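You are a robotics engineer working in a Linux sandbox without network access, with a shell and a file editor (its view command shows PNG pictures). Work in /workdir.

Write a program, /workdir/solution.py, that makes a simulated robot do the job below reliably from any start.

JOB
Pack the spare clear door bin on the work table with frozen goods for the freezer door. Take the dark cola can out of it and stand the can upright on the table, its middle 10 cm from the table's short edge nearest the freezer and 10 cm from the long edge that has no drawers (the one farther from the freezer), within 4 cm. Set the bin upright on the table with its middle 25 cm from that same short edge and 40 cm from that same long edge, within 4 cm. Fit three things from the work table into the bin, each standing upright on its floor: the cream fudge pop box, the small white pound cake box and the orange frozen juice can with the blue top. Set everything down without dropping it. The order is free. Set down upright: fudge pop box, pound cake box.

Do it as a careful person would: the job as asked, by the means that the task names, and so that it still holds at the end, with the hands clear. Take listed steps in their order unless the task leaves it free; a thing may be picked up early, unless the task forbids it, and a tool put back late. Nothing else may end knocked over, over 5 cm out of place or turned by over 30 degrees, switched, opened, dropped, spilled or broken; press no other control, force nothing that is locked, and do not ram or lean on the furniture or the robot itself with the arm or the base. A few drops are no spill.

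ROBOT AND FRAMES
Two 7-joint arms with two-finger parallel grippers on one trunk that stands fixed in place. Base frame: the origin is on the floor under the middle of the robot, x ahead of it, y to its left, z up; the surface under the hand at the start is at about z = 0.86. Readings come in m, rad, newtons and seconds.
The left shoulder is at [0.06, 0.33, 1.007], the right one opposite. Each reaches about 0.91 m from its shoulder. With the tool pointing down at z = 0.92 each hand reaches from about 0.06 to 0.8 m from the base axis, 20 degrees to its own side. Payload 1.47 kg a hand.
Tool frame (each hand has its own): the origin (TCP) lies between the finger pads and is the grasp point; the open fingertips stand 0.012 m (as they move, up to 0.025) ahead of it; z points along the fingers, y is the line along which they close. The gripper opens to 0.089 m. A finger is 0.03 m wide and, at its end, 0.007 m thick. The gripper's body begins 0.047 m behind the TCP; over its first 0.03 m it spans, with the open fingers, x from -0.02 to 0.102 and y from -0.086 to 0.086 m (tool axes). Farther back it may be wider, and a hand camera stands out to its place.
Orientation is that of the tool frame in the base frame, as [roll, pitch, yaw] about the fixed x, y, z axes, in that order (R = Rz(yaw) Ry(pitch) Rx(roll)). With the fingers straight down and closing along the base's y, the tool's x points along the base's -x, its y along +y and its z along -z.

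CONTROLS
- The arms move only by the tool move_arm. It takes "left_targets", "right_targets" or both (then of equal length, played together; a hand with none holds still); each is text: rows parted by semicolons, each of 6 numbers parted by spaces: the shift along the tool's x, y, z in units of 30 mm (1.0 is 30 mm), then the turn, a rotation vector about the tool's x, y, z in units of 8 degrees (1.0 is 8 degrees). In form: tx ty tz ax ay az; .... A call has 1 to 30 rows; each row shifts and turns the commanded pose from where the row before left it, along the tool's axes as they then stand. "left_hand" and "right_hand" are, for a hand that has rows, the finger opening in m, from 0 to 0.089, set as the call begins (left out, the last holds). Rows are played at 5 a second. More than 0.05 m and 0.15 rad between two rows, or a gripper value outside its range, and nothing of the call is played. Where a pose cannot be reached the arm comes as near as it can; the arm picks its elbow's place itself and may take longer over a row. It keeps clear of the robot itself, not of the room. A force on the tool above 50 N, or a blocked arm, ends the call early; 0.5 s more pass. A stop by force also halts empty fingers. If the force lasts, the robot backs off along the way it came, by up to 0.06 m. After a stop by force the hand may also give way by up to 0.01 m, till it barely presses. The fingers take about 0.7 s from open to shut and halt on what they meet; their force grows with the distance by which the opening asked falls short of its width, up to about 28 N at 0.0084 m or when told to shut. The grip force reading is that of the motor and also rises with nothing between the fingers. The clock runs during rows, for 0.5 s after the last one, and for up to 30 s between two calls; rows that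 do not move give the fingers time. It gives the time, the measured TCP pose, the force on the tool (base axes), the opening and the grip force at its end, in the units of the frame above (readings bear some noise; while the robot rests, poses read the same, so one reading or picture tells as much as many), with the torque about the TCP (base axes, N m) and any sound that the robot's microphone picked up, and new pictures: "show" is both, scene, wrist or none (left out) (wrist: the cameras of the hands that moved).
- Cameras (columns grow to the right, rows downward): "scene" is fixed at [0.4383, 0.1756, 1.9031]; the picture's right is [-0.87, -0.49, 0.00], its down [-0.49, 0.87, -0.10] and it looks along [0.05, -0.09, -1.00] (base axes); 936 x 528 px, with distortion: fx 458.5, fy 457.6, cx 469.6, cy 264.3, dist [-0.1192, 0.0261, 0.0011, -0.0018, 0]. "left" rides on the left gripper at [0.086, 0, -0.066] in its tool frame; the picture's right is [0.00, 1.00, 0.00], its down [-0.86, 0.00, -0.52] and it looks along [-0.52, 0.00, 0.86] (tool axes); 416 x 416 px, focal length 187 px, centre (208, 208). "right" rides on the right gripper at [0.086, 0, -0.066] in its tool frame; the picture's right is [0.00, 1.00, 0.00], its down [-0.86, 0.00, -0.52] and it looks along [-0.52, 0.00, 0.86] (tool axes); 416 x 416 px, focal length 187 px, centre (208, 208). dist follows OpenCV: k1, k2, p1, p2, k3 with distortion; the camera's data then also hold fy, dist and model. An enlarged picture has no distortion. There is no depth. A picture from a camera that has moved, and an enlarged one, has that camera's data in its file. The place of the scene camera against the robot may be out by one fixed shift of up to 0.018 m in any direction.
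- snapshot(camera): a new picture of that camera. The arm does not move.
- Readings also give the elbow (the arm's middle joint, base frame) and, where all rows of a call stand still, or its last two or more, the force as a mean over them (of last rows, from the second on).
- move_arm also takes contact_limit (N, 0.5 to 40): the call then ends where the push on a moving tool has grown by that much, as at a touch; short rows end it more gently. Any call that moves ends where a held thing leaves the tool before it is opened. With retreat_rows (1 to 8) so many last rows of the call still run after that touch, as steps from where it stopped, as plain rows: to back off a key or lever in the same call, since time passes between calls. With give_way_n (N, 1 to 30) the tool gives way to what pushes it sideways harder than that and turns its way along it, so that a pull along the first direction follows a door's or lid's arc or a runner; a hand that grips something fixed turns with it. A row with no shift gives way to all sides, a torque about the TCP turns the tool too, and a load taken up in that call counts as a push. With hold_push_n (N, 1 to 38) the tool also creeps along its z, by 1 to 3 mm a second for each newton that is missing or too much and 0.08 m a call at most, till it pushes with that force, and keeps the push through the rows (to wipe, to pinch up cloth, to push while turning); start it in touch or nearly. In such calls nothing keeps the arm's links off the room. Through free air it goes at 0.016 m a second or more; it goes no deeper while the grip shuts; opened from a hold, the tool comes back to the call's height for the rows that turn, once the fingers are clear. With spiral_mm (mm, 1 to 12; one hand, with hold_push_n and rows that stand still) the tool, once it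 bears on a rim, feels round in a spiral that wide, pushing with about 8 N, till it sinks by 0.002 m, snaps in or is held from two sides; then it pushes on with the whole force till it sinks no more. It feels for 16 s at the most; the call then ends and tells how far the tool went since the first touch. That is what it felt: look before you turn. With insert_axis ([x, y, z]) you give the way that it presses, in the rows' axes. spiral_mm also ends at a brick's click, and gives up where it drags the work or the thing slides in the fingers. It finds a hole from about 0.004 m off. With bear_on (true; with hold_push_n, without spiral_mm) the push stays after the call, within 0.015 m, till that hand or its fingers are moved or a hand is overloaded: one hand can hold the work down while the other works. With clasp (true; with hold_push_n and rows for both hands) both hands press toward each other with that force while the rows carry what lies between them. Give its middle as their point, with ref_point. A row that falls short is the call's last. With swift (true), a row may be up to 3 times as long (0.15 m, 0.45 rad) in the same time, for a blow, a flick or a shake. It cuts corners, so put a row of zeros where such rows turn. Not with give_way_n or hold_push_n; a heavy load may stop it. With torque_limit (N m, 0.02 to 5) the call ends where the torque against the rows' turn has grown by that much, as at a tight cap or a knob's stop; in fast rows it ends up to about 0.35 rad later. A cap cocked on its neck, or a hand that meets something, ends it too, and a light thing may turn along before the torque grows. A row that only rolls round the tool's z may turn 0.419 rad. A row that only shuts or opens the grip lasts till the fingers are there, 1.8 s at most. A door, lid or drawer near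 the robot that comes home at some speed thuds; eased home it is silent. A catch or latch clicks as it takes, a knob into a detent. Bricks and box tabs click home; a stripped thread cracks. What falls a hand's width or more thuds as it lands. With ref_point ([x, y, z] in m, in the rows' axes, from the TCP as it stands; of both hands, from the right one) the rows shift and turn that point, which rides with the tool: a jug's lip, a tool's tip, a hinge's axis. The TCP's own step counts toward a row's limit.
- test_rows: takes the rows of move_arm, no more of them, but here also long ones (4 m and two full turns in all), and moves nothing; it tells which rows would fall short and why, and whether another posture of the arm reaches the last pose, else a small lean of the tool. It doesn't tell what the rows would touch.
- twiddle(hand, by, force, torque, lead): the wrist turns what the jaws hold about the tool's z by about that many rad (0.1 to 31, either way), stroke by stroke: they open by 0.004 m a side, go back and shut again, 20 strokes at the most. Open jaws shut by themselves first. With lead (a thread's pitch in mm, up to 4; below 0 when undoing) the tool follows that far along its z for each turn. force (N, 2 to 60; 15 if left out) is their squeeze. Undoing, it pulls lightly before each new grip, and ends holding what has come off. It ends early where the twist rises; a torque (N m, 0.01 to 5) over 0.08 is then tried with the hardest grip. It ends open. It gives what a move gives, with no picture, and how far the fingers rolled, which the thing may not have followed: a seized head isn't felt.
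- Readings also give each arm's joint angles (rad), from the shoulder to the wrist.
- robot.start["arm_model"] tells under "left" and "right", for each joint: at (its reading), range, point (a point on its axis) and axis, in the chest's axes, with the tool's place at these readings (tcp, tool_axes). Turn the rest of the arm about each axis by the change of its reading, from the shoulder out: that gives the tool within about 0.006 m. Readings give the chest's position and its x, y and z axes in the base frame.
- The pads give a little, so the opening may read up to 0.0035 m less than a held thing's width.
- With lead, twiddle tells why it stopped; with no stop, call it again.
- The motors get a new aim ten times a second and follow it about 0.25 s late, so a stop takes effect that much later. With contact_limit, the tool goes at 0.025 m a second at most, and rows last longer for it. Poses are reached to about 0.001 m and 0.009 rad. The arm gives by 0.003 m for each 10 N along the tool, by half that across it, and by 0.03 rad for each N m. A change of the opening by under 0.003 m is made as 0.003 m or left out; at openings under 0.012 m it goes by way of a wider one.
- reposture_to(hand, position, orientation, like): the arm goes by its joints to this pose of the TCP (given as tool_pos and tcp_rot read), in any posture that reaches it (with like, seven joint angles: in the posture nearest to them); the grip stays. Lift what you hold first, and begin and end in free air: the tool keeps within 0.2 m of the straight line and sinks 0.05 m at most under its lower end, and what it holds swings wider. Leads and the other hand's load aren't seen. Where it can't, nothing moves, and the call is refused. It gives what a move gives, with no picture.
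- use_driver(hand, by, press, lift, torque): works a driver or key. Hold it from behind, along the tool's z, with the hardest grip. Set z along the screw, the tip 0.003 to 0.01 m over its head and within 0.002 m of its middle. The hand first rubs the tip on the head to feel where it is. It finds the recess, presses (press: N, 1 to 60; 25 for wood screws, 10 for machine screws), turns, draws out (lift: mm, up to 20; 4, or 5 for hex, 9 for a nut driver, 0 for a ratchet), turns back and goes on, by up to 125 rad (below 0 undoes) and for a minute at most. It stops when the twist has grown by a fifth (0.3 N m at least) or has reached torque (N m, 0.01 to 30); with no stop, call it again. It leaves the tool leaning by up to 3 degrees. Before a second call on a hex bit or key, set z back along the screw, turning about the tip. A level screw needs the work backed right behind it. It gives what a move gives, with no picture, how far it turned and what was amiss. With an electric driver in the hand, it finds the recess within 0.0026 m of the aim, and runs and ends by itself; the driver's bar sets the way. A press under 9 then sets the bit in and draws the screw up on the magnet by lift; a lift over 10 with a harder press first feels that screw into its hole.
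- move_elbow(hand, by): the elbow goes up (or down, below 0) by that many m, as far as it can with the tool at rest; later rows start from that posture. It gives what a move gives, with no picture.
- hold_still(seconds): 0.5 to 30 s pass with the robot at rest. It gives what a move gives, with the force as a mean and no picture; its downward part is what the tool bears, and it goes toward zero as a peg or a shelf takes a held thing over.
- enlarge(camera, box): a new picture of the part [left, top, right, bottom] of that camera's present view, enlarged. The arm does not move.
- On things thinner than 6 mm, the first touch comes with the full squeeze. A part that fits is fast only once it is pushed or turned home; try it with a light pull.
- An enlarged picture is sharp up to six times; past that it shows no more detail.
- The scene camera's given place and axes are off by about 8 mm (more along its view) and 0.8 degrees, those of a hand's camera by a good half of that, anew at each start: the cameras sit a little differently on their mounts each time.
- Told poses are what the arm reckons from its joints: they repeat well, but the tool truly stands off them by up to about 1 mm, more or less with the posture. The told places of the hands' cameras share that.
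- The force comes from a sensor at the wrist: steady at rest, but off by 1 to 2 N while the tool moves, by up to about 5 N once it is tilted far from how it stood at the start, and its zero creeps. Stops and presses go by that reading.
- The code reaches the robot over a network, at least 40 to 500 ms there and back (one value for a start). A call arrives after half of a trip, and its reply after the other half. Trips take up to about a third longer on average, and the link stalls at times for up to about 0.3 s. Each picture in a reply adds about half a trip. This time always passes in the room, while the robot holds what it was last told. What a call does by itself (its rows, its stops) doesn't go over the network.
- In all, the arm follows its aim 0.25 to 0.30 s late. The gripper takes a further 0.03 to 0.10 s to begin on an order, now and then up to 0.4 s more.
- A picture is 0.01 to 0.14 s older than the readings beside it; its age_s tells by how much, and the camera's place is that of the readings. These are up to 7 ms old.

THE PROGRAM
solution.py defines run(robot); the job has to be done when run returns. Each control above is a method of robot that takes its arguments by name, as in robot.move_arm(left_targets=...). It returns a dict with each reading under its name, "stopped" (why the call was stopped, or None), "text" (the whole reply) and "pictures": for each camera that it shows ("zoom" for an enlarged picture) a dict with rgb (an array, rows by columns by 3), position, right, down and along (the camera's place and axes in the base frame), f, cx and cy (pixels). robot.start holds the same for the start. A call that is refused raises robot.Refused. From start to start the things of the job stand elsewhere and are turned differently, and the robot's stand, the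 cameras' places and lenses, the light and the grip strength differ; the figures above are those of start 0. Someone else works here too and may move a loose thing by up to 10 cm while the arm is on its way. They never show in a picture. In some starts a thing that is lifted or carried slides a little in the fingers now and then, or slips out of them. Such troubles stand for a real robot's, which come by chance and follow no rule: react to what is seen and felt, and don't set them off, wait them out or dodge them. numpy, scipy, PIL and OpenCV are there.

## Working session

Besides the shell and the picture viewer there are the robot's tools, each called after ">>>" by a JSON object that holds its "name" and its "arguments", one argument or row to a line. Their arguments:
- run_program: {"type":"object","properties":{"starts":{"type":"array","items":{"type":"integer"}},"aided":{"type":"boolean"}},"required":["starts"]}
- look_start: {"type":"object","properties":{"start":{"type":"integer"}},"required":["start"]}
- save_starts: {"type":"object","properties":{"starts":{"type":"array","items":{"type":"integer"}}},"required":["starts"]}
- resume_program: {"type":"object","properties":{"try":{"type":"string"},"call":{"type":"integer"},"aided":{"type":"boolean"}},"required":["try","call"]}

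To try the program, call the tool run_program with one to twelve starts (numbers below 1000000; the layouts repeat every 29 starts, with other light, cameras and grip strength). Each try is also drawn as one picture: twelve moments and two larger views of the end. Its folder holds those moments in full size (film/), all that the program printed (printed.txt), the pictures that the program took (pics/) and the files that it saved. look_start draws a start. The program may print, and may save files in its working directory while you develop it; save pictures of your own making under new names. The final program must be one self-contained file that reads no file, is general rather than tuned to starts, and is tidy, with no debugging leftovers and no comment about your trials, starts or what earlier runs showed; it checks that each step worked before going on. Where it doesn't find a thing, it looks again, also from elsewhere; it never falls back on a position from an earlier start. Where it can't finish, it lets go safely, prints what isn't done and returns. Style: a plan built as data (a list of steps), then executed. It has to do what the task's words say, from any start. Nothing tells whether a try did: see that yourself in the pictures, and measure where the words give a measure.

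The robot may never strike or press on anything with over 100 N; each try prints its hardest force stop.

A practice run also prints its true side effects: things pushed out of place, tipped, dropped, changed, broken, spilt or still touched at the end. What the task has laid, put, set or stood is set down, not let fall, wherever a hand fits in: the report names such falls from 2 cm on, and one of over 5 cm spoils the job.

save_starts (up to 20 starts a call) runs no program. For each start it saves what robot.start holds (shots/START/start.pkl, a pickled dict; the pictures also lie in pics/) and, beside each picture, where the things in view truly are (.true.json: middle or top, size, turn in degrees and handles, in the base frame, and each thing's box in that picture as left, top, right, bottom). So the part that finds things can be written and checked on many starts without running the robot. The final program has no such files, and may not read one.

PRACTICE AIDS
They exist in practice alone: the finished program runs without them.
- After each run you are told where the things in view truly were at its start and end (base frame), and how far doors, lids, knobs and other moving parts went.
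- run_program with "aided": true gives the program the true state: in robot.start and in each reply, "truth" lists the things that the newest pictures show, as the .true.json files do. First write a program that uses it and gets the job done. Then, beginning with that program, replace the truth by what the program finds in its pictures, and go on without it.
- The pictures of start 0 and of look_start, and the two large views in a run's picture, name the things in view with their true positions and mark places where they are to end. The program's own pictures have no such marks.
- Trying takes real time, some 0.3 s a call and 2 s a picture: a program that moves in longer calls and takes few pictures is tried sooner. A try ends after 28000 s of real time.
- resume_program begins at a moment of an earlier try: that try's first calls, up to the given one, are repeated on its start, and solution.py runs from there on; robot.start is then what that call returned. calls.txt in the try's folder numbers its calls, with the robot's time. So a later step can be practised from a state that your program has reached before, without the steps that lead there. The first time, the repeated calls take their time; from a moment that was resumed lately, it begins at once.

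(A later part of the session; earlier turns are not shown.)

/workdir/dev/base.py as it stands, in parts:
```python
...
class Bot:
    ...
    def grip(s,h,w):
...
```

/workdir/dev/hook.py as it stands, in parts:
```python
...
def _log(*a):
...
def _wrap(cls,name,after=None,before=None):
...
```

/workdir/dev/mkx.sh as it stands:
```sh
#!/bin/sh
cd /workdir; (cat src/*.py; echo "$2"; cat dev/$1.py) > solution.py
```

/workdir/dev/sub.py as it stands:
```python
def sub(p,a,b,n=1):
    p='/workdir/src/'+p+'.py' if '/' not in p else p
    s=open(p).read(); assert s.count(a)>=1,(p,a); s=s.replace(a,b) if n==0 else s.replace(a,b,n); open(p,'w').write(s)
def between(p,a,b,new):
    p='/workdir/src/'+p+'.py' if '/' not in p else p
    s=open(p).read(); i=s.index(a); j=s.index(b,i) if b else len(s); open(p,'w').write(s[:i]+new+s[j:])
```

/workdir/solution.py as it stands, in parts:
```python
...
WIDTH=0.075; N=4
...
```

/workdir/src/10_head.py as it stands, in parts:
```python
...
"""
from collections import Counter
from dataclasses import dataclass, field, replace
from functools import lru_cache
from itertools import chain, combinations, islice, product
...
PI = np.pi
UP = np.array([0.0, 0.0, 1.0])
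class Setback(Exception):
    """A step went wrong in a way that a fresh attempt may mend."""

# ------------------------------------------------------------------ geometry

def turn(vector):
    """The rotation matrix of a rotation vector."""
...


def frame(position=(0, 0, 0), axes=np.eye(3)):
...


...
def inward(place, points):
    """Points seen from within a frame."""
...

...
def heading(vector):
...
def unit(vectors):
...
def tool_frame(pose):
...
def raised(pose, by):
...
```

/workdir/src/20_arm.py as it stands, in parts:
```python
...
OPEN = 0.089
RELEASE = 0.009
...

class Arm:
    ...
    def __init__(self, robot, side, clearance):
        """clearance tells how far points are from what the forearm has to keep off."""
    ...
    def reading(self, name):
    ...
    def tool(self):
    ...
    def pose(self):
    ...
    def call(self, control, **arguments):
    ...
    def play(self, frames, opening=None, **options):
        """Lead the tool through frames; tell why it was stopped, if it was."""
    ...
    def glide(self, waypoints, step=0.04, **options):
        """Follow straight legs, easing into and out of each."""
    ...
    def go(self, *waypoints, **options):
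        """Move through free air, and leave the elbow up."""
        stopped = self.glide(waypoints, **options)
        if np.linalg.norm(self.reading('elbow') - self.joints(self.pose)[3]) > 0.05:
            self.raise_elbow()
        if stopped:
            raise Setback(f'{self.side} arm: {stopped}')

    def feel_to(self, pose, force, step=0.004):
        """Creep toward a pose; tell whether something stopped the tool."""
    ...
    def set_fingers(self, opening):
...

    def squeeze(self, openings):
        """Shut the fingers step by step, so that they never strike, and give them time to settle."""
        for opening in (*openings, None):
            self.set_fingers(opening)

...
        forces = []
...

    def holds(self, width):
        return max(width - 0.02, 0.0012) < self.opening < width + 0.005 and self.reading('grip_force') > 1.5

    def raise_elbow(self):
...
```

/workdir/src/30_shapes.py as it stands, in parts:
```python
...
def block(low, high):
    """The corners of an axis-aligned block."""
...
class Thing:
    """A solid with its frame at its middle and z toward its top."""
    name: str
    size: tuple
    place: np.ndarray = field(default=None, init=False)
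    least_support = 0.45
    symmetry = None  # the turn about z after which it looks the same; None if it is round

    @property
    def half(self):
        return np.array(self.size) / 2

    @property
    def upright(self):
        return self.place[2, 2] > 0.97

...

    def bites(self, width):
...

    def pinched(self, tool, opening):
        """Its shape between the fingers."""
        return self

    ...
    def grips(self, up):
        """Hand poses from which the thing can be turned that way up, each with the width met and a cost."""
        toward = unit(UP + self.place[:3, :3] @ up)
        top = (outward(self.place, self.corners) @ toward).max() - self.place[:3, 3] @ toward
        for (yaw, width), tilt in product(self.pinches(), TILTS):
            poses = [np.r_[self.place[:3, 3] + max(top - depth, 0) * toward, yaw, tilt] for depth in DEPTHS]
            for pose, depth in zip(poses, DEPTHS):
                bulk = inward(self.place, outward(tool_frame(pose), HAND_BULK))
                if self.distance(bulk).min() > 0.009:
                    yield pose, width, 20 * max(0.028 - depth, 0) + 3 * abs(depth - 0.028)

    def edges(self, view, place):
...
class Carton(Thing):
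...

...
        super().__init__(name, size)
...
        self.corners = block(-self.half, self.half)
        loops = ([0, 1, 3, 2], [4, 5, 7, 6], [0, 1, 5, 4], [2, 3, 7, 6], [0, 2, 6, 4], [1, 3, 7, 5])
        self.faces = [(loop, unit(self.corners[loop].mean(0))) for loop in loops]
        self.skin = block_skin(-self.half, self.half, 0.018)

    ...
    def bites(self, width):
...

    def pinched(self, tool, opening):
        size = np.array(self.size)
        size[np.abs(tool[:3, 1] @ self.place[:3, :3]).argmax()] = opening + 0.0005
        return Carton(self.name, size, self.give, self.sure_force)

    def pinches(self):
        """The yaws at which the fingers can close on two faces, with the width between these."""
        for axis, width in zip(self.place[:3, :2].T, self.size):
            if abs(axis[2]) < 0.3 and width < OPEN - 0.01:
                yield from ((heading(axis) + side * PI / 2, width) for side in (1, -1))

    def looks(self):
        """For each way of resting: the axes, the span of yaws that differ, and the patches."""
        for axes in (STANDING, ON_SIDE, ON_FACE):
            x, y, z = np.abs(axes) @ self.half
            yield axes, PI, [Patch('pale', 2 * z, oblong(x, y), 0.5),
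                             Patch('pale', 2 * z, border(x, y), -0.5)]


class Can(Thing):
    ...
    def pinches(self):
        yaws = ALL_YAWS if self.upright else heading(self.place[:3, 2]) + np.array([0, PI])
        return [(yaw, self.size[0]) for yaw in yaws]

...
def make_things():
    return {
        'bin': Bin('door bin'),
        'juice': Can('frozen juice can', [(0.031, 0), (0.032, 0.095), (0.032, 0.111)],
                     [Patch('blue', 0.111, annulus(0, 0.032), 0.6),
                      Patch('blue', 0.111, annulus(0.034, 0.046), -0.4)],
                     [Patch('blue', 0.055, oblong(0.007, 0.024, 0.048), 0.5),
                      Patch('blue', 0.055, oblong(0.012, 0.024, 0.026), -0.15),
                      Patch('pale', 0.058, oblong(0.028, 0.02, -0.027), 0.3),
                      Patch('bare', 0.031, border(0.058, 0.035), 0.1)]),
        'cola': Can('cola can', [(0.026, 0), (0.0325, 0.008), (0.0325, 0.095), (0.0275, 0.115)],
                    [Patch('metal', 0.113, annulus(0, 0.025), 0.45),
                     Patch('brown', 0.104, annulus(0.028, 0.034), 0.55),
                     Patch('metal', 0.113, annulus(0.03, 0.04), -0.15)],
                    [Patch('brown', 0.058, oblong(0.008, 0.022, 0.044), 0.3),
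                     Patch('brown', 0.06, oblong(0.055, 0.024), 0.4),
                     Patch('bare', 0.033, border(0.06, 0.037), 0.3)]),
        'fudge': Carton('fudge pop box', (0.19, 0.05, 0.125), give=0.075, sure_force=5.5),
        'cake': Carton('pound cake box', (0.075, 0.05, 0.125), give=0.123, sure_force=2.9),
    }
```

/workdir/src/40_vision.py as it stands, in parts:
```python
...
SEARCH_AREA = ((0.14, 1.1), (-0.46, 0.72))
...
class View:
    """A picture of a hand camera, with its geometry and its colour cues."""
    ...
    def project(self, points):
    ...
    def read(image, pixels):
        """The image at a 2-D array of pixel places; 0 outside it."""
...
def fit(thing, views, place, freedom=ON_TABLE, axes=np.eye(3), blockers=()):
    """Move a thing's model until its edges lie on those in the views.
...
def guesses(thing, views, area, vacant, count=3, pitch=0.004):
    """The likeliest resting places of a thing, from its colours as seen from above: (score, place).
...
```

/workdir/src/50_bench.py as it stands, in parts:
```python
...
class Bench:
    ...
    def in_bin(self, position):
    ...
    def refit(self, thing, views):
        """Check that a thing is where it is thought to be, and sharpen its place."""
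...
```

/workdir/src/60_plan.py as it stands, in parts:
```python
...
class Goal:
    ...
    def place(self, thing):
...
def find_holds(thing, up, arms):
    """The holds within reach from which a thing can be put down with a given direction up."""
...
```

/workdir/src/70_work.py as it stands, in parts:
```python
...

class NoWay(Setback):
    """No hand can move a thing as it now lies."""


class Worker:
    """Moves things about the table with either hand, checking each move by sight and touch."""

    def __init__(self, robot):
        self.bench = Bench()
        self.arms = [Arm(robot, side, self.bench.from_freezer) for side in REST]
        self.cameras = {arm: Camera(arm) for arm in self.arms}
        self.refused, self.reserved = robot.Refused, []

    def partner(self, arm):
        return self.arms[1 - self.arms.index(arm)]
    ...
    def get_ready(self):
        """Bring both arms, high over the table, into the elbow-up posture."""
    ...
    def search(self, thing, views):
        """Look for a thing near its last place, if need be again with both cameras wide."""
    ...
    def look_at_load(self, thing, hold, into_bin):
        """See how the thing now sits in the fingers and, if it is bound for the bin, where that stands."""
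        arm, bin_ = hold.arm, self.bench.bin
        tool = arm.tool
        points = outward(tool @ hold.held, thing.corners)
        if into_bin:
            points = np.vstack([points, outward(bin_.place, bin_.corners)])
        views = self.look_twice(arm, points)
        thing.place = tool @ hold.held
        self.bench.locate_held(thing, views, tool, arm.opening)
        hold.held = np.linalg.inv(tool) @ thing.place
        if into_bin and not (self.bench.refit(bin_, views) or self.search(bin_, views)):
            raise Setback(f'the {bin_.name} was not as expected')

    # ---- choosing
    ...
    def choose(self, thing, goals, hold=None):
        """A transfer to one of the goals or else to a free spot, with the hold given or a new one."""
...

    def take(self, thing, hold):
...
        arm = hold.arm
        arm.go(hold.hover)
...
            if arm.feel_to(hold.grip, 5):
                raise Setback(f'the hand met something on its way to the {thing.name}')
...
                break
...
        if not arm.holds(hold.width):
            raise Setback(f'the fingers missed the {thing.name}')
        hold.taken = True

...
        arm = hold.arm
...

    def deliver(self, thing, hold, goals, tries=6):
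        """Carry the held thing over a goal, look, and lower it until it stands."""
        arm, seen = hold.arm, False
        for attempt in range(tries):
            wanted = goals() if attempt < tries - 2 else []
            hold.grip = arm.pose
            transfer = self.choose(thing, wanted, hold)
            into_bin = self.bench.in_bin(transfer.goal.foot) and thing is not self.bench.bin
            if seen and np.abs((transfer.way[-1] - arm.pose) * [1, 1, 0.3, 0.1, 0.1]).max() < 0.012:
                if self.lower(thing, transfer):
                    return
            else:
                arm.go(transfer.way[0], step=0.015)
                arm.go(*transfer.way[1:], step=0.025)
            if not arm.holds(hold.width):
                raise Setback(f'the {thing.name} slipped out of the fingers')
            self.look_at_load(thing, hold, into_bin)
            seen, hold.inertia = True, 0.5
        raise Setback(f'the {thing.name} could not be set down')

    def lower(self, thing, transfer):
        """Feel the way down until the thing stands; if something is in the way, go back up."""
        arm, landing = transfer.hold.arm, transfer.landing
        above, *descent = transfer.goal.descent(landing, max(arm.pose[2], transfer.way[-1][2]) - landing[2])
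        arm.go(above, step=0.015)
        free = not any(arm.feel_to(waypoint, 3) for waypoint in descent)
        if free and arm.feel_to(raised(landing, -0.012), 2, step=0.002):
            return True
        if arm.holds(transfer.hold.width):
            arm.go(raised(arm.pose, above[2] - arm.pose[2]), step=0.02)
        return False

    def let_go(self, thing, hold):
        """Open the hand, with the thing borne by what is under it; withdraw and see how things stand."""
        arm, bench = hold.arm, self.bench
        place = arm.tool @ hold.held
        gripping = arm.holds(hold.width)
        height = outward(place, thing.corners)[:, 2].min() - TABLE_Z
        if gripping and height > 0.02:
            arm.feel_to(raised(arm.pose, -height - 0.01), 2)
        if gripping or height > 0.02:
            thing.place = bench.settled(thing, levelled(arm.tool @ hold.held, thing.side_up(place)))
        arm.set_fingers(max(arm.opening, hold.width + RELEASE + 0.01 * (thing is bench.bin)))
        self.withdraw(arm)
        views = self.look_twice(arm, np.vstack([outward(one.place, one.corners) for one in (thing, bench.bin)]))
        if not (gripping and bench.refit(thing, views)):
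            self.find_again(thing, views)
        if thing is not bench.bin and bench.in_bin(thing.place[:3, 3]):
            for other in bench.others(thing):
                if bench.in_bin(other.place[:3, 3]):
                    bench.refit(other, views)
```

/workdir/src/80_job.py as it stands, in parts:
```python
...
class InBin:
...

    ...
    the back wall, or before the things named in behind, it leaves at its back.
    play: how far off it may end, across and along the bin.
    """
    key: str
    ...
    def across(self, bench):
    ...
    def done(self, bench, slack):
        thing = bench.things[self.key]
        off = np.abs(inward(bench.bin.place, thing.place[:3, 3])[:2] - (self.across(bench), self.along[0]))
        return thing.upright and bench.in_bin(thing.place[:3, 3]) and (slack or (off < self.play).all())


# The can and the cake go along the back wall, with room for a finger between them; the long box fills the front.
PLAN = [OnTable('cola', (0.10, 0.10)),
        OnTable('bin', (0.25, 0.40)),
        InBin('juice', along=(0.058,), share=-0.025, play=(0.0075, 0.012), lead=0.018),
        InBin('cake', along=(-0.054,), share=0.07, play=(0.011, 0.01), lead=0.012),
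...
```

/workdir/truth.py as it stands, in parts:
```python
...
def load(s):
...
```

```bash
cd /workdir && cat > /tmp/e.py <<'EOF'
exec(open('/workdir/dev/sub.py').read())
sub('20_arm','FINGER_STEP = 0.0032','FINGER_STEP = 0.00305')
between('20_arm','    def squeeze(self','    def holds(','''    def squeeze(self, openings):
        """Shut the fingers step by step, so that they never strike, and give them time to settle."""
        for opening in (*openings, None):
            self.set_fingers(opening)

    def settled_grip_force(self, readings=5):
        forces = []
        for seconds in [2] + readings * [0.5]:
            self.call('hold_still', seconds=seconds)
            forces.append(self.reading('grip_force'))
        return np.mean(forces)

''')
between('30_shapes','''    def bites(self, width):
        """The openings''','    def pinched','''    def bites(self, width):
        """Ever firmer ways to shut the fingers on it at a given width: the openings to ask in turn."""
        return [[max(width + 0.005, 0.013), 0.0]]

''')
between('30_shapes','''    def __init__(self, name, size, give):''','        self.corners = block(-self.half','''    def __init__(self, name, size, give, sure_force):
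        """give: the share of its width by which a gentle grip squeezes it; sure_force: the grip that holds it."""
        super().__init__(name, size)
        self.give, self.sure_force = give, sure_force
''')
sub('30_shapes','''        return np.arange(width * (1 - self.give) - 0.0015, width + 0.004, FINGER_STEP)[::-1]
''','''        return [np.arange(width * (1 - share) - 0.001, width + 0.004, FINGER_STEP)[::-1]
                for share in self.give * np.linspace(1, 1.5, 8)]
''')
sub('30_shapes','Carton(self.name, size, self.give)','Carton(self.name, size, self.give, self.sure_force)')
sub('30_shapes','give=0.068)','give=0.075, sure_force=5.5)')
sub('30_shapes','give=0.16)','give=0.123, sure_force=2.9)')
between('70_work','    def take(self','    def deliver','''    def take(self, thing, hold):
        """Shut the fingers on the thing, no harder than it takes to hold it."""
        arm = hold.arm
        arm.go(hold.hover)
        *gentle, firmest = thing.bites(hold.width)
        for bite in (*gentle, firmest):
            if arm.feel_to(hold.grip, 5):
                raise Setback(f'the hand met something on its way to the {thing.name}')
            arm.squeeze(bite)
            if bite is firmest or self.bears(thing, hold):
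                break
            arm.set_fingers(hold.width + RELEASE)
        if not arm.holds(hold.width):
            raise Setback(f'the fingers missed the {thing.name}')
        hold.taken = True

    def bears(self, thing, hold):
        """Pluck the thing just off its base, wait, and feel the way back: is the hold sure?"""
        arm = hold.arm
        arm.play([tool_frame(raised(hold.grip, 0.012))])
        force = arm.settled_grip_force()
        arm.feel_to(raised(hold.grip, -0.004), 1.5, step=0.002)
        return force > thing.sure_force and arm.tool[2, 3] - hold.grip[2] < 0.0035

''')
EOF
python /tmp/e.py
cat > dev/x7.py <<'EOF'

def run(robot):
    W=Worker(robot); T={t['name']:t for t in robot.start['truth']}
    t=T['pound cake box']; cake=W.bench.things['cake']
    cake.place=frame(t['centre'],turn(np.radians(t['yaw'])*UP))
    W.get_ready()
    holds=[h for h in find_holds(cake,UP,W.arms) if abs(h.width-WIDTH)<1e-3]
    h=min(holds,key=lambda h:h.cost); arm=h.arm; g=h.grip; out=[]
    sq,sf,be,sg=arm.set_fingers,arm.settled_grip_force,W.bears,[]
    def sq2(o): sq(o); sg.append(bool(arm.reply['stopped']))
    def sf2(): f=sf(); out.append('%.1f'%f+'!'*any(sg[-2:])); return f
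    def be2(*a):
        r=be(*a); s=(arm.tool[2,3]-g[2])*1000; out[-1]+=':%.0f'%s*int(s>3.5); return r
    arm.set_fingers,arm.settled_grip_force,W.bears=sq2,sf2,be2
    for i in range(N):
        W.take(cake,h); z=arm.tool[2,3]
        up=raised(g,0.016); inn=up+np.r_[-0.05*unit((g[:3]-arm.shoulder)*[1,1,0]),0,0]
        arm.glide([up],step=0.008); st=arm.glide([inn,up]*4,step=0.025); arm.call('hold_still',seconds=8); F=sf(); arm.glide([up])
        arm.feel_to(raised(g,-0.01),1.5,0.002); s=(arm.tool[2,3]-z)*1000
        out.append('->%.1f'%F+'S'*bool(st)+('LATE%.0f'%s)*int(s>2)+' |'); sq(OPEN)
    print('tilt %.1f'%g[4],*out)
EOF
dev/mkx.sh x7 "WIDTH=0.075; N=4"
```

```text
(no output)
```

>>> {"name": "run_program", "arguments": {
  "starts": [1,11,14,18,20,21,22],
  "aided": true
}}

```text
start 1: the program ran to its end; ended at 636 s after 471 calls; force stops 0; side effects: cake broken; picture: runs/042_start1/film.png
truly, at the start (base frame, m): drink can middle [0.641, 0.1, 0.921], turned 90.0 degrees; work table top [0.9, 0.1, 0.86], turned 90.0 degrees; door bin middle [0.643, 0.1, 0.908], turned 90.0 degrees; fudge pop box middle [0.7, -0.17, 0.922], turned 159.0 degrees; spare door bin top [0.641, 0.1, 0.863], turned 90.0 degrees; pound cake box middle [0.418, 0.334, 0.922], turned 47.0 degrees; frozen juice can middle [0.543, 0.431, 0.915], turned -89.0 degrees
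truly, at the end (base frame, m): drink can middle [0.641, 0.1, 0.921], turned 90.0 degrees; work table top [0.9, 0.1, 0.86], turned 90.0 degrees; door bin middle [0.643, 0.1, 0.908], turned 90.0 degrees; fudge pop box middle [0.7, -0.17, 0.922], turned 159.0 degrees; spare door bin top [0.641, 0.1, 0.863], turned 90.0 degrees; pound cake box middle [0.417, 0.336, 0.922], turned 47.0 degrees; frozen juice can middle [0.543, 0.431, 0.915], turned -89.0 degrees
tilt 0.0 2.6 3.2 ->3.2 | 2.9 1.9!:11 2.1:9 2.0!:11 2.5 2.4 2.2!:11 ->2.9 | 1.4:10 1.1!:11 1.3:11 1.7:11 2.1!:10 2.1 2.2!:11 ->2.9 | 1.5!:11 1.6:12 1.3!:11 1.9:12 1.8!:10 2.0:12 2.6 ->2.6 |

start 11: the program ran to its end; ended at 365 s after 237 calls; force stops 0; side effects: none; picture: runs/042_start11/film.png
truly, at the start (base frame, m): drink can middle [0.607, 0.15, 0.921], turned 90.0 degrees; work table top [0.9, 0.15, 0.86], turned 90.0 degrees; door bin middle [0.609, 0.15, 0.908], turned 90.0 degrees; fudge pop box middle [0.526, -0.06, 0.922], turned 178.0 degrees; spare door bin top [0.607, 0.15, 0.863], turned 90.0 degrees; pound cake box middle [0.656, 0.417, 0.922], turned -21.0 degrees; frozen juice can middle [0.453, 0.494, 0.915], turned -89.0 degrees
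truly, at the end (base frame, m): drink can middle [0.607, 0.15, 0.921], turned 90.0 degrees; work table top [0.9, 0.15, 0.86], turned 90.0 degrees; door bin middle [0.609, 0.15, 0.908], turned 90.0 degrees; fudge pop box middle [0.526, -0.06, 0.922], turned 178.0 degrees; spare door bin top [0.607, 0.15, 0.863], turned 90.0 degrees; pound cake box middle [0.657, 0.418, 0.922], turned -21.0 degrees; frozen juice can middle [0.453, 0.494, 0.915], turned -89.0 degrees; ice cube tray middle [0.92, 0.17, 0.876], turned -180.0 degrees
tilt 0.0 2.6 3.1 ->3.0 | 2.6 3.1 ->3.0 | 2.7 3.2 ->3.2 | 1.9!:11 1.9 2.4 2.9 3.1 ->2.2LATE3 |

start 14: the program ran to its end; ended at 716 s after 400 calls; force stops 0; side effects: cake broken; picture: runs/042_start14/film.png
truly, at the start (base frame, m): drink can middle [0.56, 0.07, 0.921], turned 90.0 degrees; work table top [0.9, 0.1, 0.86], turned 90.0 degrees; door bin middle [0.562, 0.07, 0.908], turned 90.0 degrees; fudge pop box middle [0.49, -0.214, 0.922], turned -32.0 degrees; spare door bin top [0.56, 0.07, 0.863], turned 90.0 degrees; pound cake box middle [0.75, 0.358, 0.922], turned 119.0 degrees; frozen juice can middle [0.388, 0.366, 0.915], turned -79.0 degrees
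truly, at the end (base frame, m): drink can middle [0.56, 0.07, 0.921], turned 90.0 degrees; work table top [0.9, 0.1, 0.86], turned 90.0 degrees; door bin middle [0.562, 0.07, 0.908], turned 90.0 degrees; fudge pop box middle [0.49, -0.214, 0.922], turned -32.0 degrees; spare door bin top [0.56, 0.07, 0.863], turned 90.0 degrees; pound cake box middle [0.752, 0.359, 0.922], turned 119.0 degrees; frozen juice can middle [0.388, 0.366, 0.915], turned -79.0 degrees; ice cube tray middle [0.92, 0.12, 0.876], turned -180.0 degrees; water bottle middle [0.92, -0.04, 0.966], turned 90.0 degrees; lid middle [0.92, -0.04, 1.07], turned 90.0 degrees
tilt -0.2 2.6 2.9 ->2.9 | 2.7 2.1! 2.4 2.7 2.9 ->3.0 | 2.1 1.9!:11 2.3 2.4 2.8 3.0 ->2.7 | 1.7:12 2.0:8 2.0 2.0!:11 2.2 2.4 2.3! ->2.5 |

start 18: the program ran to its end; ended at 523 s after 305 calls; force stops 0; side effects: none; picture: runs/042_start18/film.png
truly, at the start (base frame, m): drink can middle [0.617, 0.1, 0.921], turned 90.0 degrees; work table top [0.9, 0.1, 0.86], turned 90.0 degrees; door bin middle [0.619, 0.1, 0.908], turned 90.0 degrees; fudge pop box middle [0.527, -0.196, 0.922], turned 144.0 degrees; spare door bin top [0.617, 0.1, 0.863], turned 90.0 degrees; pound cake box middle [0.704, 0.418, 0.922], turned 155.0 degrees; frozen juice can middle [0.373, 0.406, 0.915], turned -161.0 degrees
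truly, at the end (base frame, m): drink can middle [0.617, 0.1, 0.921], turned 90.0 degrees; work table top [0.9, 0.1, 0.86], turned 90.0 degrees; door bin middle [0.619, 0.1, 0.908], turned 90.0 degrees; fudge pop box middle [0.527, -0.196, 0.922], turned 144.0 degrees; spare door bin top [0.617, 0.1, 0.863], turned 90.0 degrees; pound cake box middle [0.705, 0.421, 0.922], turned 155.0 degrees; frozen juice can middle [0.373, 0.406, 0.915], turned -161.0 degrees; ice cube tray middle [0.92, 0.12, 0.876], turned -180.0 degrees
tilt -0.2 2.2:5 2.6 2.8 3.3 ->3.1 | 2.1 2.4 2.8 3.1 ->2.9 | 2.2 2.7 2.8 3.1 ->3.3 | 2.2 2.5 3.2 ->3.1 |

start 20: the program ran to its end; ended at 285 s after 138 calls; force stops 0; side effects: none; picture: runs/042_start20/film.png
truly, at the start (base frame, m): drink can middle [0.56, 0.204, 0.921], turned 90.0 degrees; work table top [0.9, 0.15, 0.86], turned 90.0 degrees; door bin middle [0.562, 0.204, 0.908], turned 90.0 degrees; fudge pop box middle [0.491, -0.114, 0.922], turned 101.0 degrees; spare door bin top [0.56, 0.204, 0.863], turned 90.0 degrees; pound cake box middle [0.475, 0.512, 0.922], turned 85.0 degrees; frozen juice can middle [0.352, 0.399, 0.915], turned 178.0 degrees; sorbet tub middle [-0.13, 0.81, 1.146], turned 100.0 degrees; sorbet lid middle [-0.13, 0.81, 1.189], turned 100.0 degrees; chicken bite box middle [0.84, -0.086, 0.995], turned 176.0 degrees
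truly, at the end (base frame, m): drink can middle [0.56, 0.204, 0.921], turned 90.0 degrees; work table top [0.9, 0.15, 0.86], turned 90.0 degrees; door bin middle [0.562, 0.204, 0.908], turned 90.0 degrees; fudge pop box middle [0.491, -0.114, 0.922], turned 101.0 degrees; spare door bin top [0.56, 0.204, 0.863], turned 90.0 degrees; pound cake box middle [0.474, 0.512, 0.922], turned 85.0 degrees; frozen juice can middle [0.352, 0.399, 0.915], turned 178.0 degrees; cloth drawer middle [0.582, 0.349, 0.734], slid to -0.0 (shut 0.0, open 0.36)
truly, parts that move: cloth drawer slides from 0 (shut) to 360 (open) mm: -0 at the start, -0 to -0 on the way, -0 at the end
tilt 0.0 3.2 ->3.2 | 3.3 ->3.4 | 3.0 ->3.2 | 2.8 3.8 ->3.4 |

start 21: the program ran to its end; ended at 805 s after 565 calls; force stops 0; side effects: cake broken; picture: runs/042_start21/film.png
truly, at the start (base frame, m): drink can middle [0.644, 0.2, 0.921], turned 90.0 degrees; work table top [0.9, 0.2, 0.86], turned 90.0 degrees; door bin middle [0.646, 0.2, 0.908], turned 90.0 degrees; fudge pop box middle [0.604, -0.088, 0.922], turned -13.0 degrees; spare door bin top [0.644, 0.2, 0.863], turned 90.0 degrees; pound cake box middle [0.775, 0.567, 0.922], turned 143.0 degrees; frozen juice can middle [0.297, 0.399, 0.915], turned -95.0 degrees
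truly, at the end (base frame, m): drink can middle [0.644, 0.2, 0.921], turned 90.0 degrees; work table top [0.9, 0.2, 0.86], turned 90.0 degrees; door bin middle [0.646, 0.2, 0.908], turned 90.0 degrees; fudge pop box middle [0.604, -0.088, 0.922], turned -13.0 degrees; spare door bin top [0.644, 0.2, 0.863], turned 90.0 degrees; pound cake box middle [0.779, 0.572, 0.922], turned 143.0 degrees; frozen juice can middle [0.297, 0.399, 0.915], turned -95.0 degrees; ice cube tray middle [0.92, 0.22, 0.876], turned -180.0 degrees
tilt -0.5 1.7!:11 2.2:10 2.5:9 2.1!:11 2.4:12 2.5 2.7 ->3.7 | 1.6!:11 2.0:10 1.8:12 2.1:9 2.2:12 2.3:8 2.0!:11 ->2.5SLATE14 | 1.4!:11 1.6:10 1.3:12 1.7:13 2.4:10 2.3:9 2.4:11 ->2.5LATE3 | 1.2:9 0.9!:11 1.9:12 2.0:10 1.8!:11 3.2!:13 2.5:10 ->2.6 |

start 22: the program ran to its end; ended at 585 s after 374 calls; force stops 0; side effects: none; picture: runs/042_start22/film.png
truly, at the start (base frame, m): drink can middle [0.56, 0.144, 0.921], turned 90.0 degrees; work table top [0.9, 0.1, 0.86], turned 90.0 degrees; door bin middle [0.562, 0.144, 0.908], turned 90.0 degrees; fudge pop box middle [0.534, -0.221, 0.922], turned -31.0 degrees; spare door bin top [0.56, 0.144, 0.863], turned 90.0 degrees; pound cake box middle [0.405, 0.445, 0.922], turned -16.0 degrees; frozen juice can middle [0.281, 0.228, 0.915], turned 8.0 degrees; chicken bite box middle [0.84, -0.146, 0.995], turned 176.0 degrees
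truly, at the end (base frame, m): drink can middle [0.56, 0.144, 0.921], turned 90.0 degrees; work table top [0.9, 0.1, 0.86], turned 90.0 degrees; door bin middle [0.562, 0.144, 0.908], turned 90.0 degrees; fudge pop box middle [0.534, -0.221, 0.922], turned -31.0 degrees; spare door bin top [0.56, 0.144, 0.863], turned 90.0 degrees; pound cake box middle [0.405, 0.443, 0.922], turned -16.0 degrees; frozen juice can middle [0.281, 0.228, 0.915], turned 8.0 degrees
tilt 0.0 3.2 ->3.0 | 2.6 1.9!:11 2.2:12 2.5 2.6 3.4 ->3.1 | 1.9:11 1.9:11 2.0:10 2.4 2.9 3.1 ->3.3 | 2.1:11 2.2:12 2.3:11 2.6 2.6 3.3 ->3.4 |
```

```bash
cd /workdir && cat > /tmp/e.py <<'EOF'
exec(open('/workdir/dev/sub.py').read())
sub('10_head','from collections import Counter\n','from collections import Counter\nfrom contextlib import suppress\n')
sub('10_head','''

# ------------------------------------------------------------------ geometry''','''

class Loosened(Setback):
    """A move was cut short because the load seemed to leave the fingers."""


class NoWay(Setback):
    """No hand can move a thing as it now lies."""


# ------------------------------------------------------------------ geometry''')
between('70_work','class NoWay','class Worker','')
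sub('20_arm','''            self.raise_elbow()
        if stopped:
            raise Setback(f'{self.side} arm: {stopped}')
''','''            self.raise_elbow()
        if stopped:
            raise (Loosened if 'left the tool' in stopped else Setback)(f'{self.side} arm: {stopped}')
''')
between('30_shapes','''    def bites(self, width):
        """Ever''','    def pinched','''    def bites(self, width, firmness):
        """The openings to ask, one after the other, of fingers that meet it at a given width."""
        return [max(width + 0.005, 0.013), 0.0]

''')
sub('30_shapes','''    least_support = 0.45
''','''    least_support = 0.45
    sure_force = None  # the grip force that holds a soft thing; None if it bears a full squeeze
''')
sub('30_shapes','''"""give: the share of its width by which a gentle grip squeezes it; sure_force: the grip that holds it."""''','''"""give: the share of its width by which a gentle grip squeezes it."""''')
between('30_shapes','''    def bites(self, width):
        return [np.ar''','    def pinched','''    def bites(self, width, firmness):
        return np.arange(width * (1 - self.give * firmness) - 0.001, width + 0.004, FINGER_STEP)[::-1]

''')
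sub('30_shapes','give=0.123, sure_force=2.9','give=0.131, sure_force=2.7')
sub('30_shapes','''                    yield pose, width, 20 * max(0.028 - depth, 0) + 3 * abs(depth - 0.028)
''','''                    yield pose, width, cost + 20 * max(0.028 - depth, 0) + 3 * abs(depth - 0.028)
''')
sub('30_shapes','for (yaw, width), tilt in product','for (yaw, width, cost), tilt in product')
between('30_shapes','''    def pinches(self):
        """The yaws''','    def looks','''    def pinches(self):
        """The yaws at which the fingers can close on two faces, each with the width met and a cost.

        A soft thing is safer between the faces that are farther apart.
        """
        for axis, width in zip(self.place[:3, :2].T, self.size):
            if abs(axis[2]) < 0.3 and width < OPEN - 0.01:
                yield from ((heading(axis) + side * PI / 2, width, 0.5 * self.give / width) for side in (1, -1))

''')
sub('30_shapes','[(yaw, self.size[0]) for yaw in yaws]','[(yaw, self.size[0], 0.0) for yaw in yaws]')
between('70_work','    def take(self','    def lower','''    def take(self, thing, hold):
        """Shut the fingers on the thing; on a soft one, no harder than it takes to hold it."""
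        arm, firmness = hold.arm, 1.0
        arm.go(hold.hover)
        while True:
            if arm.feel_to(hold.grip, 5):
                raise Setback(f'the hand met something on its way to the {thing.name}')
            arm.squeeze(thing.bites(hold.width, firmness))
            lack = thing.sure_force and self.test_hold(thing, hold)
            if not lack or firmness + lack > MOST_FIRMNESS:
                break
            firmness += lack
            arm.set_fingers(hold.width + RELEASE)
        if not arm.holds(hold.width):
            raise Setback(f'the fingers missed the {thing.name}')
        hold.taken = True

    def test_hold(self, thing, hold):
        """Pluck the thing just off its base and feel the way back; tell how much firmer the grip has to be."""
        arm = hold.arm
        arm.play([tool_frame(raised(hold.grip, 0.012))])
        share = arm.settled_grip_force() / thing.sure_force
        arm.feel_to(raised(hold.grip, -0.004), 1.5, step=0.002)
        slid = arm.tool[2, 3] - hold.grip[2] > 0.0035
        return float(np.clip(0.6 - 0.52 * share, 0.09, 0.25)) if slid or share < 1 else 0.0

    def deliver(self, thing, hold, goals, tries=7):
        """Carry the held thing over a goal, look, and lower it until it stands."""
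        arm, seen = hold.arm, False
        for attempt in range(tries):
            wanted = goals() if attempt < tries - 2 else []
            hold.grip = arm.pose
            transfer = self.choose(thing, wanted, hold)
            with suppress(Loosened):
                if not seen or np.abs((transfer.way[-1] - arm.pose) * [1, 1, 0.3, 0.1, 0.1]).max() > 0.012:
                    arm.go(transfer.way[0], step=0.009)
                    arm.go(*transfer.way[1:], step=0.025)
                elif self.lower(thing, transfer):
                    return
            if not arm.holds(hold.width):
                raise Setback(f'the {thing.name} slipped out of the fingers')
            if not self.look_at_load(thing, hold, thing is not self.bench.bin and self.bench.in_bin(transfer.goal.foot)):
                goals = list
            seen, hold.inertia = True, 0.5
        raise Setback(f'the {thing.name} could not be set down')

''')
sub('70_work','''        """See how the thing now sits in the fingers and, if it is bound for the bin, where that stands."""''','''        """See how the thing now sits in the fingers and, if it is bound for the bin, whether that is found."""''')
sub('70_work','''        if into_bin and not (self.bench.refit(bin_, views) or self.search(bin_, views)):
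            raise Setback(f'the {bin_.name} was not as expected')
''','''        return not into_bin or self.bench.refit(bin_, views) or self.search(bin_, views)
''')
sub('70_work','''arm.go(raised(arm.pose, above[2] - arm.pose[2]), step=0.02)''','''arm.go(raised(arm.pose, above[2] - arm.pose[2]), step=0.009)''')
sub('70_work','''        arm.set_fingers(max(arm.opening, hold.width''','''        if gripping and isinstance(thing, Can):  # a short dip frees the pads from under a lid's lip
            arm.set_fingers(arm.opening + FINGER_STEP)
            arm.feel_to(raised(arm.pose, -0.003), 3)
        arm.set_fingers(max(arm.opening, hold.width''')
sub('70_work','''

class Worker:''','''MOST_FIRMNESS = 1.6


class Worker:''')
sub('70_work',''']}

MOST_F''',''']}
MOST_F''') if ']}\n\nMOST_F' in open('/workdir/src/70_work.py').read() else None
sub('80_job','''    play: how far off it may end, across and along the bin.''','''    play: how far it may end toward the front, and toward the middle.''')
between('80_job','''        off = np.abs(inward''','\n\n\n# The can','''        x, y, _ = inward(bench.bin.place, thing.place[:3, 3])
        off = np.array([x - self.across(bench), (self.along[0] - y) * np.sign(self.along[0])])
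        return thing.upright and bench.in_bin(thing.place[:3, 3]) and (slack or (off < self.play).all())''')
EOF
python /tmp/e.py; sed -n 1,16p src/70_work.py
cat >> dev/hook2.py <<'EOF'
_wrap(Arm,'settled_grip_force',lambda s,r:_S.update(F=r))
_wrap(Worker,'test_hold',lambda s,r,th,h:_log('   TEST',th.name,'%.1fN slid %.0f lack %.2f'%(_S['F'],(h.arm.tool[2,3]-h.grip[2])*1000,r)))
EOF
cat > /tmp/c.py <<'EOF'
import sys; sys.path.insert(0,'/workdir')
exec(open('/workdir/dev/load.py').read())
V=pickle.load(open('/workdir/runs/025_start19/views.pkl','rb'))
r=[x for x in V if x['name']=='cola can'][0]; views=[View(*v) for v in r['views']]
t=r['truth']['drink can']; print(t); c=np.array(t['centre'])
ims=[]
for v in views:
    p=v.project(c+0.04*UP)
    if (p>30).all() and (p<386).all():
        a,b=int(p[0]),int(p[1]); sl=np.s_[max(b-40,0):max(b-40,0)+80,max(a-40,0):max(a-40,0)+80]
        col=[np.clip(v.rgb-10,0,255)[sl][...,::-1]]+[np.dstack([v.cues[k][sl]*255]*3) for k in('metal','brown')]
        ims.append(np.vstack([cv2.resize(x.astype(np.uint8),(160,160)) for x in col]))
cv2.imwrite('/tmp/show.png',np.hstack(ims))
cola=make_things()['cola']
for s,p in guesses(cola,views,SEARCH_AREA,lambda p:p[...,0]>0): print('%.2f'%s,p[:3,3]*1000,p[2,2], fit(cola,views,p)[1:])
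print(fit(cola,views,frame(c))[1:])
EOF
python /tmp/c.py
```

```text
# ------------------------------------------------------------------- working

SURVEY = {'left': np.array([(0.48, 0.22, 1.22, 1.5 * PI, -0.25), (0.58, 0.30, 1.22, PI, -0.6),
                            (0.36, 0.33, 1.22, PI, -0.45), (0.46, 0.42, 1.22, 0.5 * PI, -0.25)]),
          'right': np.array([(0.42, -0.06, 1.20, 0.5 * PI, -0.2), (0.55, -0.10, 1.24, PI, -0.6),
                             (0.36, -0.12, 1.22, PI, -0.45), (0.44, -0.22, 1.22, 1.5 * PI, -0.25)])}
# Out of the other arm's way, with the camera on the middle of the table.
REST = {'left': np.array([0.5, 0.48, 1.22, 1.5 * PI, 0.25]), 'right': np.array([0.44, -0.32, 1.22, 0.5 * PI, 0.25])}
MOST_FIRMNESS = 1.6


class Worker:
    """Moves things about the table with either hand, checking each move by sight and touch."""

{'name': 'drink can', 'centre': [0.56, 0.148, 0.921], 'size': [0.066, 0.066, 0.115], 'yaw': 90.0, 'tilt': 0, 'foot_top_z': [0.863, 0.978]}
0.21 [560.  148.  917.5] 1.0 (np.float32(0.6577203), 391)
0.14 [ 876.  -172.   917.5] 1.0 (np.float32(0.25662825), 114)
0.08 [ 932.  -172.   917.5] 1.0 (np.float32(0.26199493), 99)
0.51 [ 912.  -164.   892.5] 6.123233995736766e-17 (np.float32(0.16916631), 132)
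0.44 [ 892.  -192.   892.5] 6.123233995736766e-17 (np.float32(0.20364669), 154)
0.41 [ 884.  -164.   892.5] 6.123233995736766e-17 (np.float32(0.30439255), 154)
(np.float32(0.68366313), 390)
```

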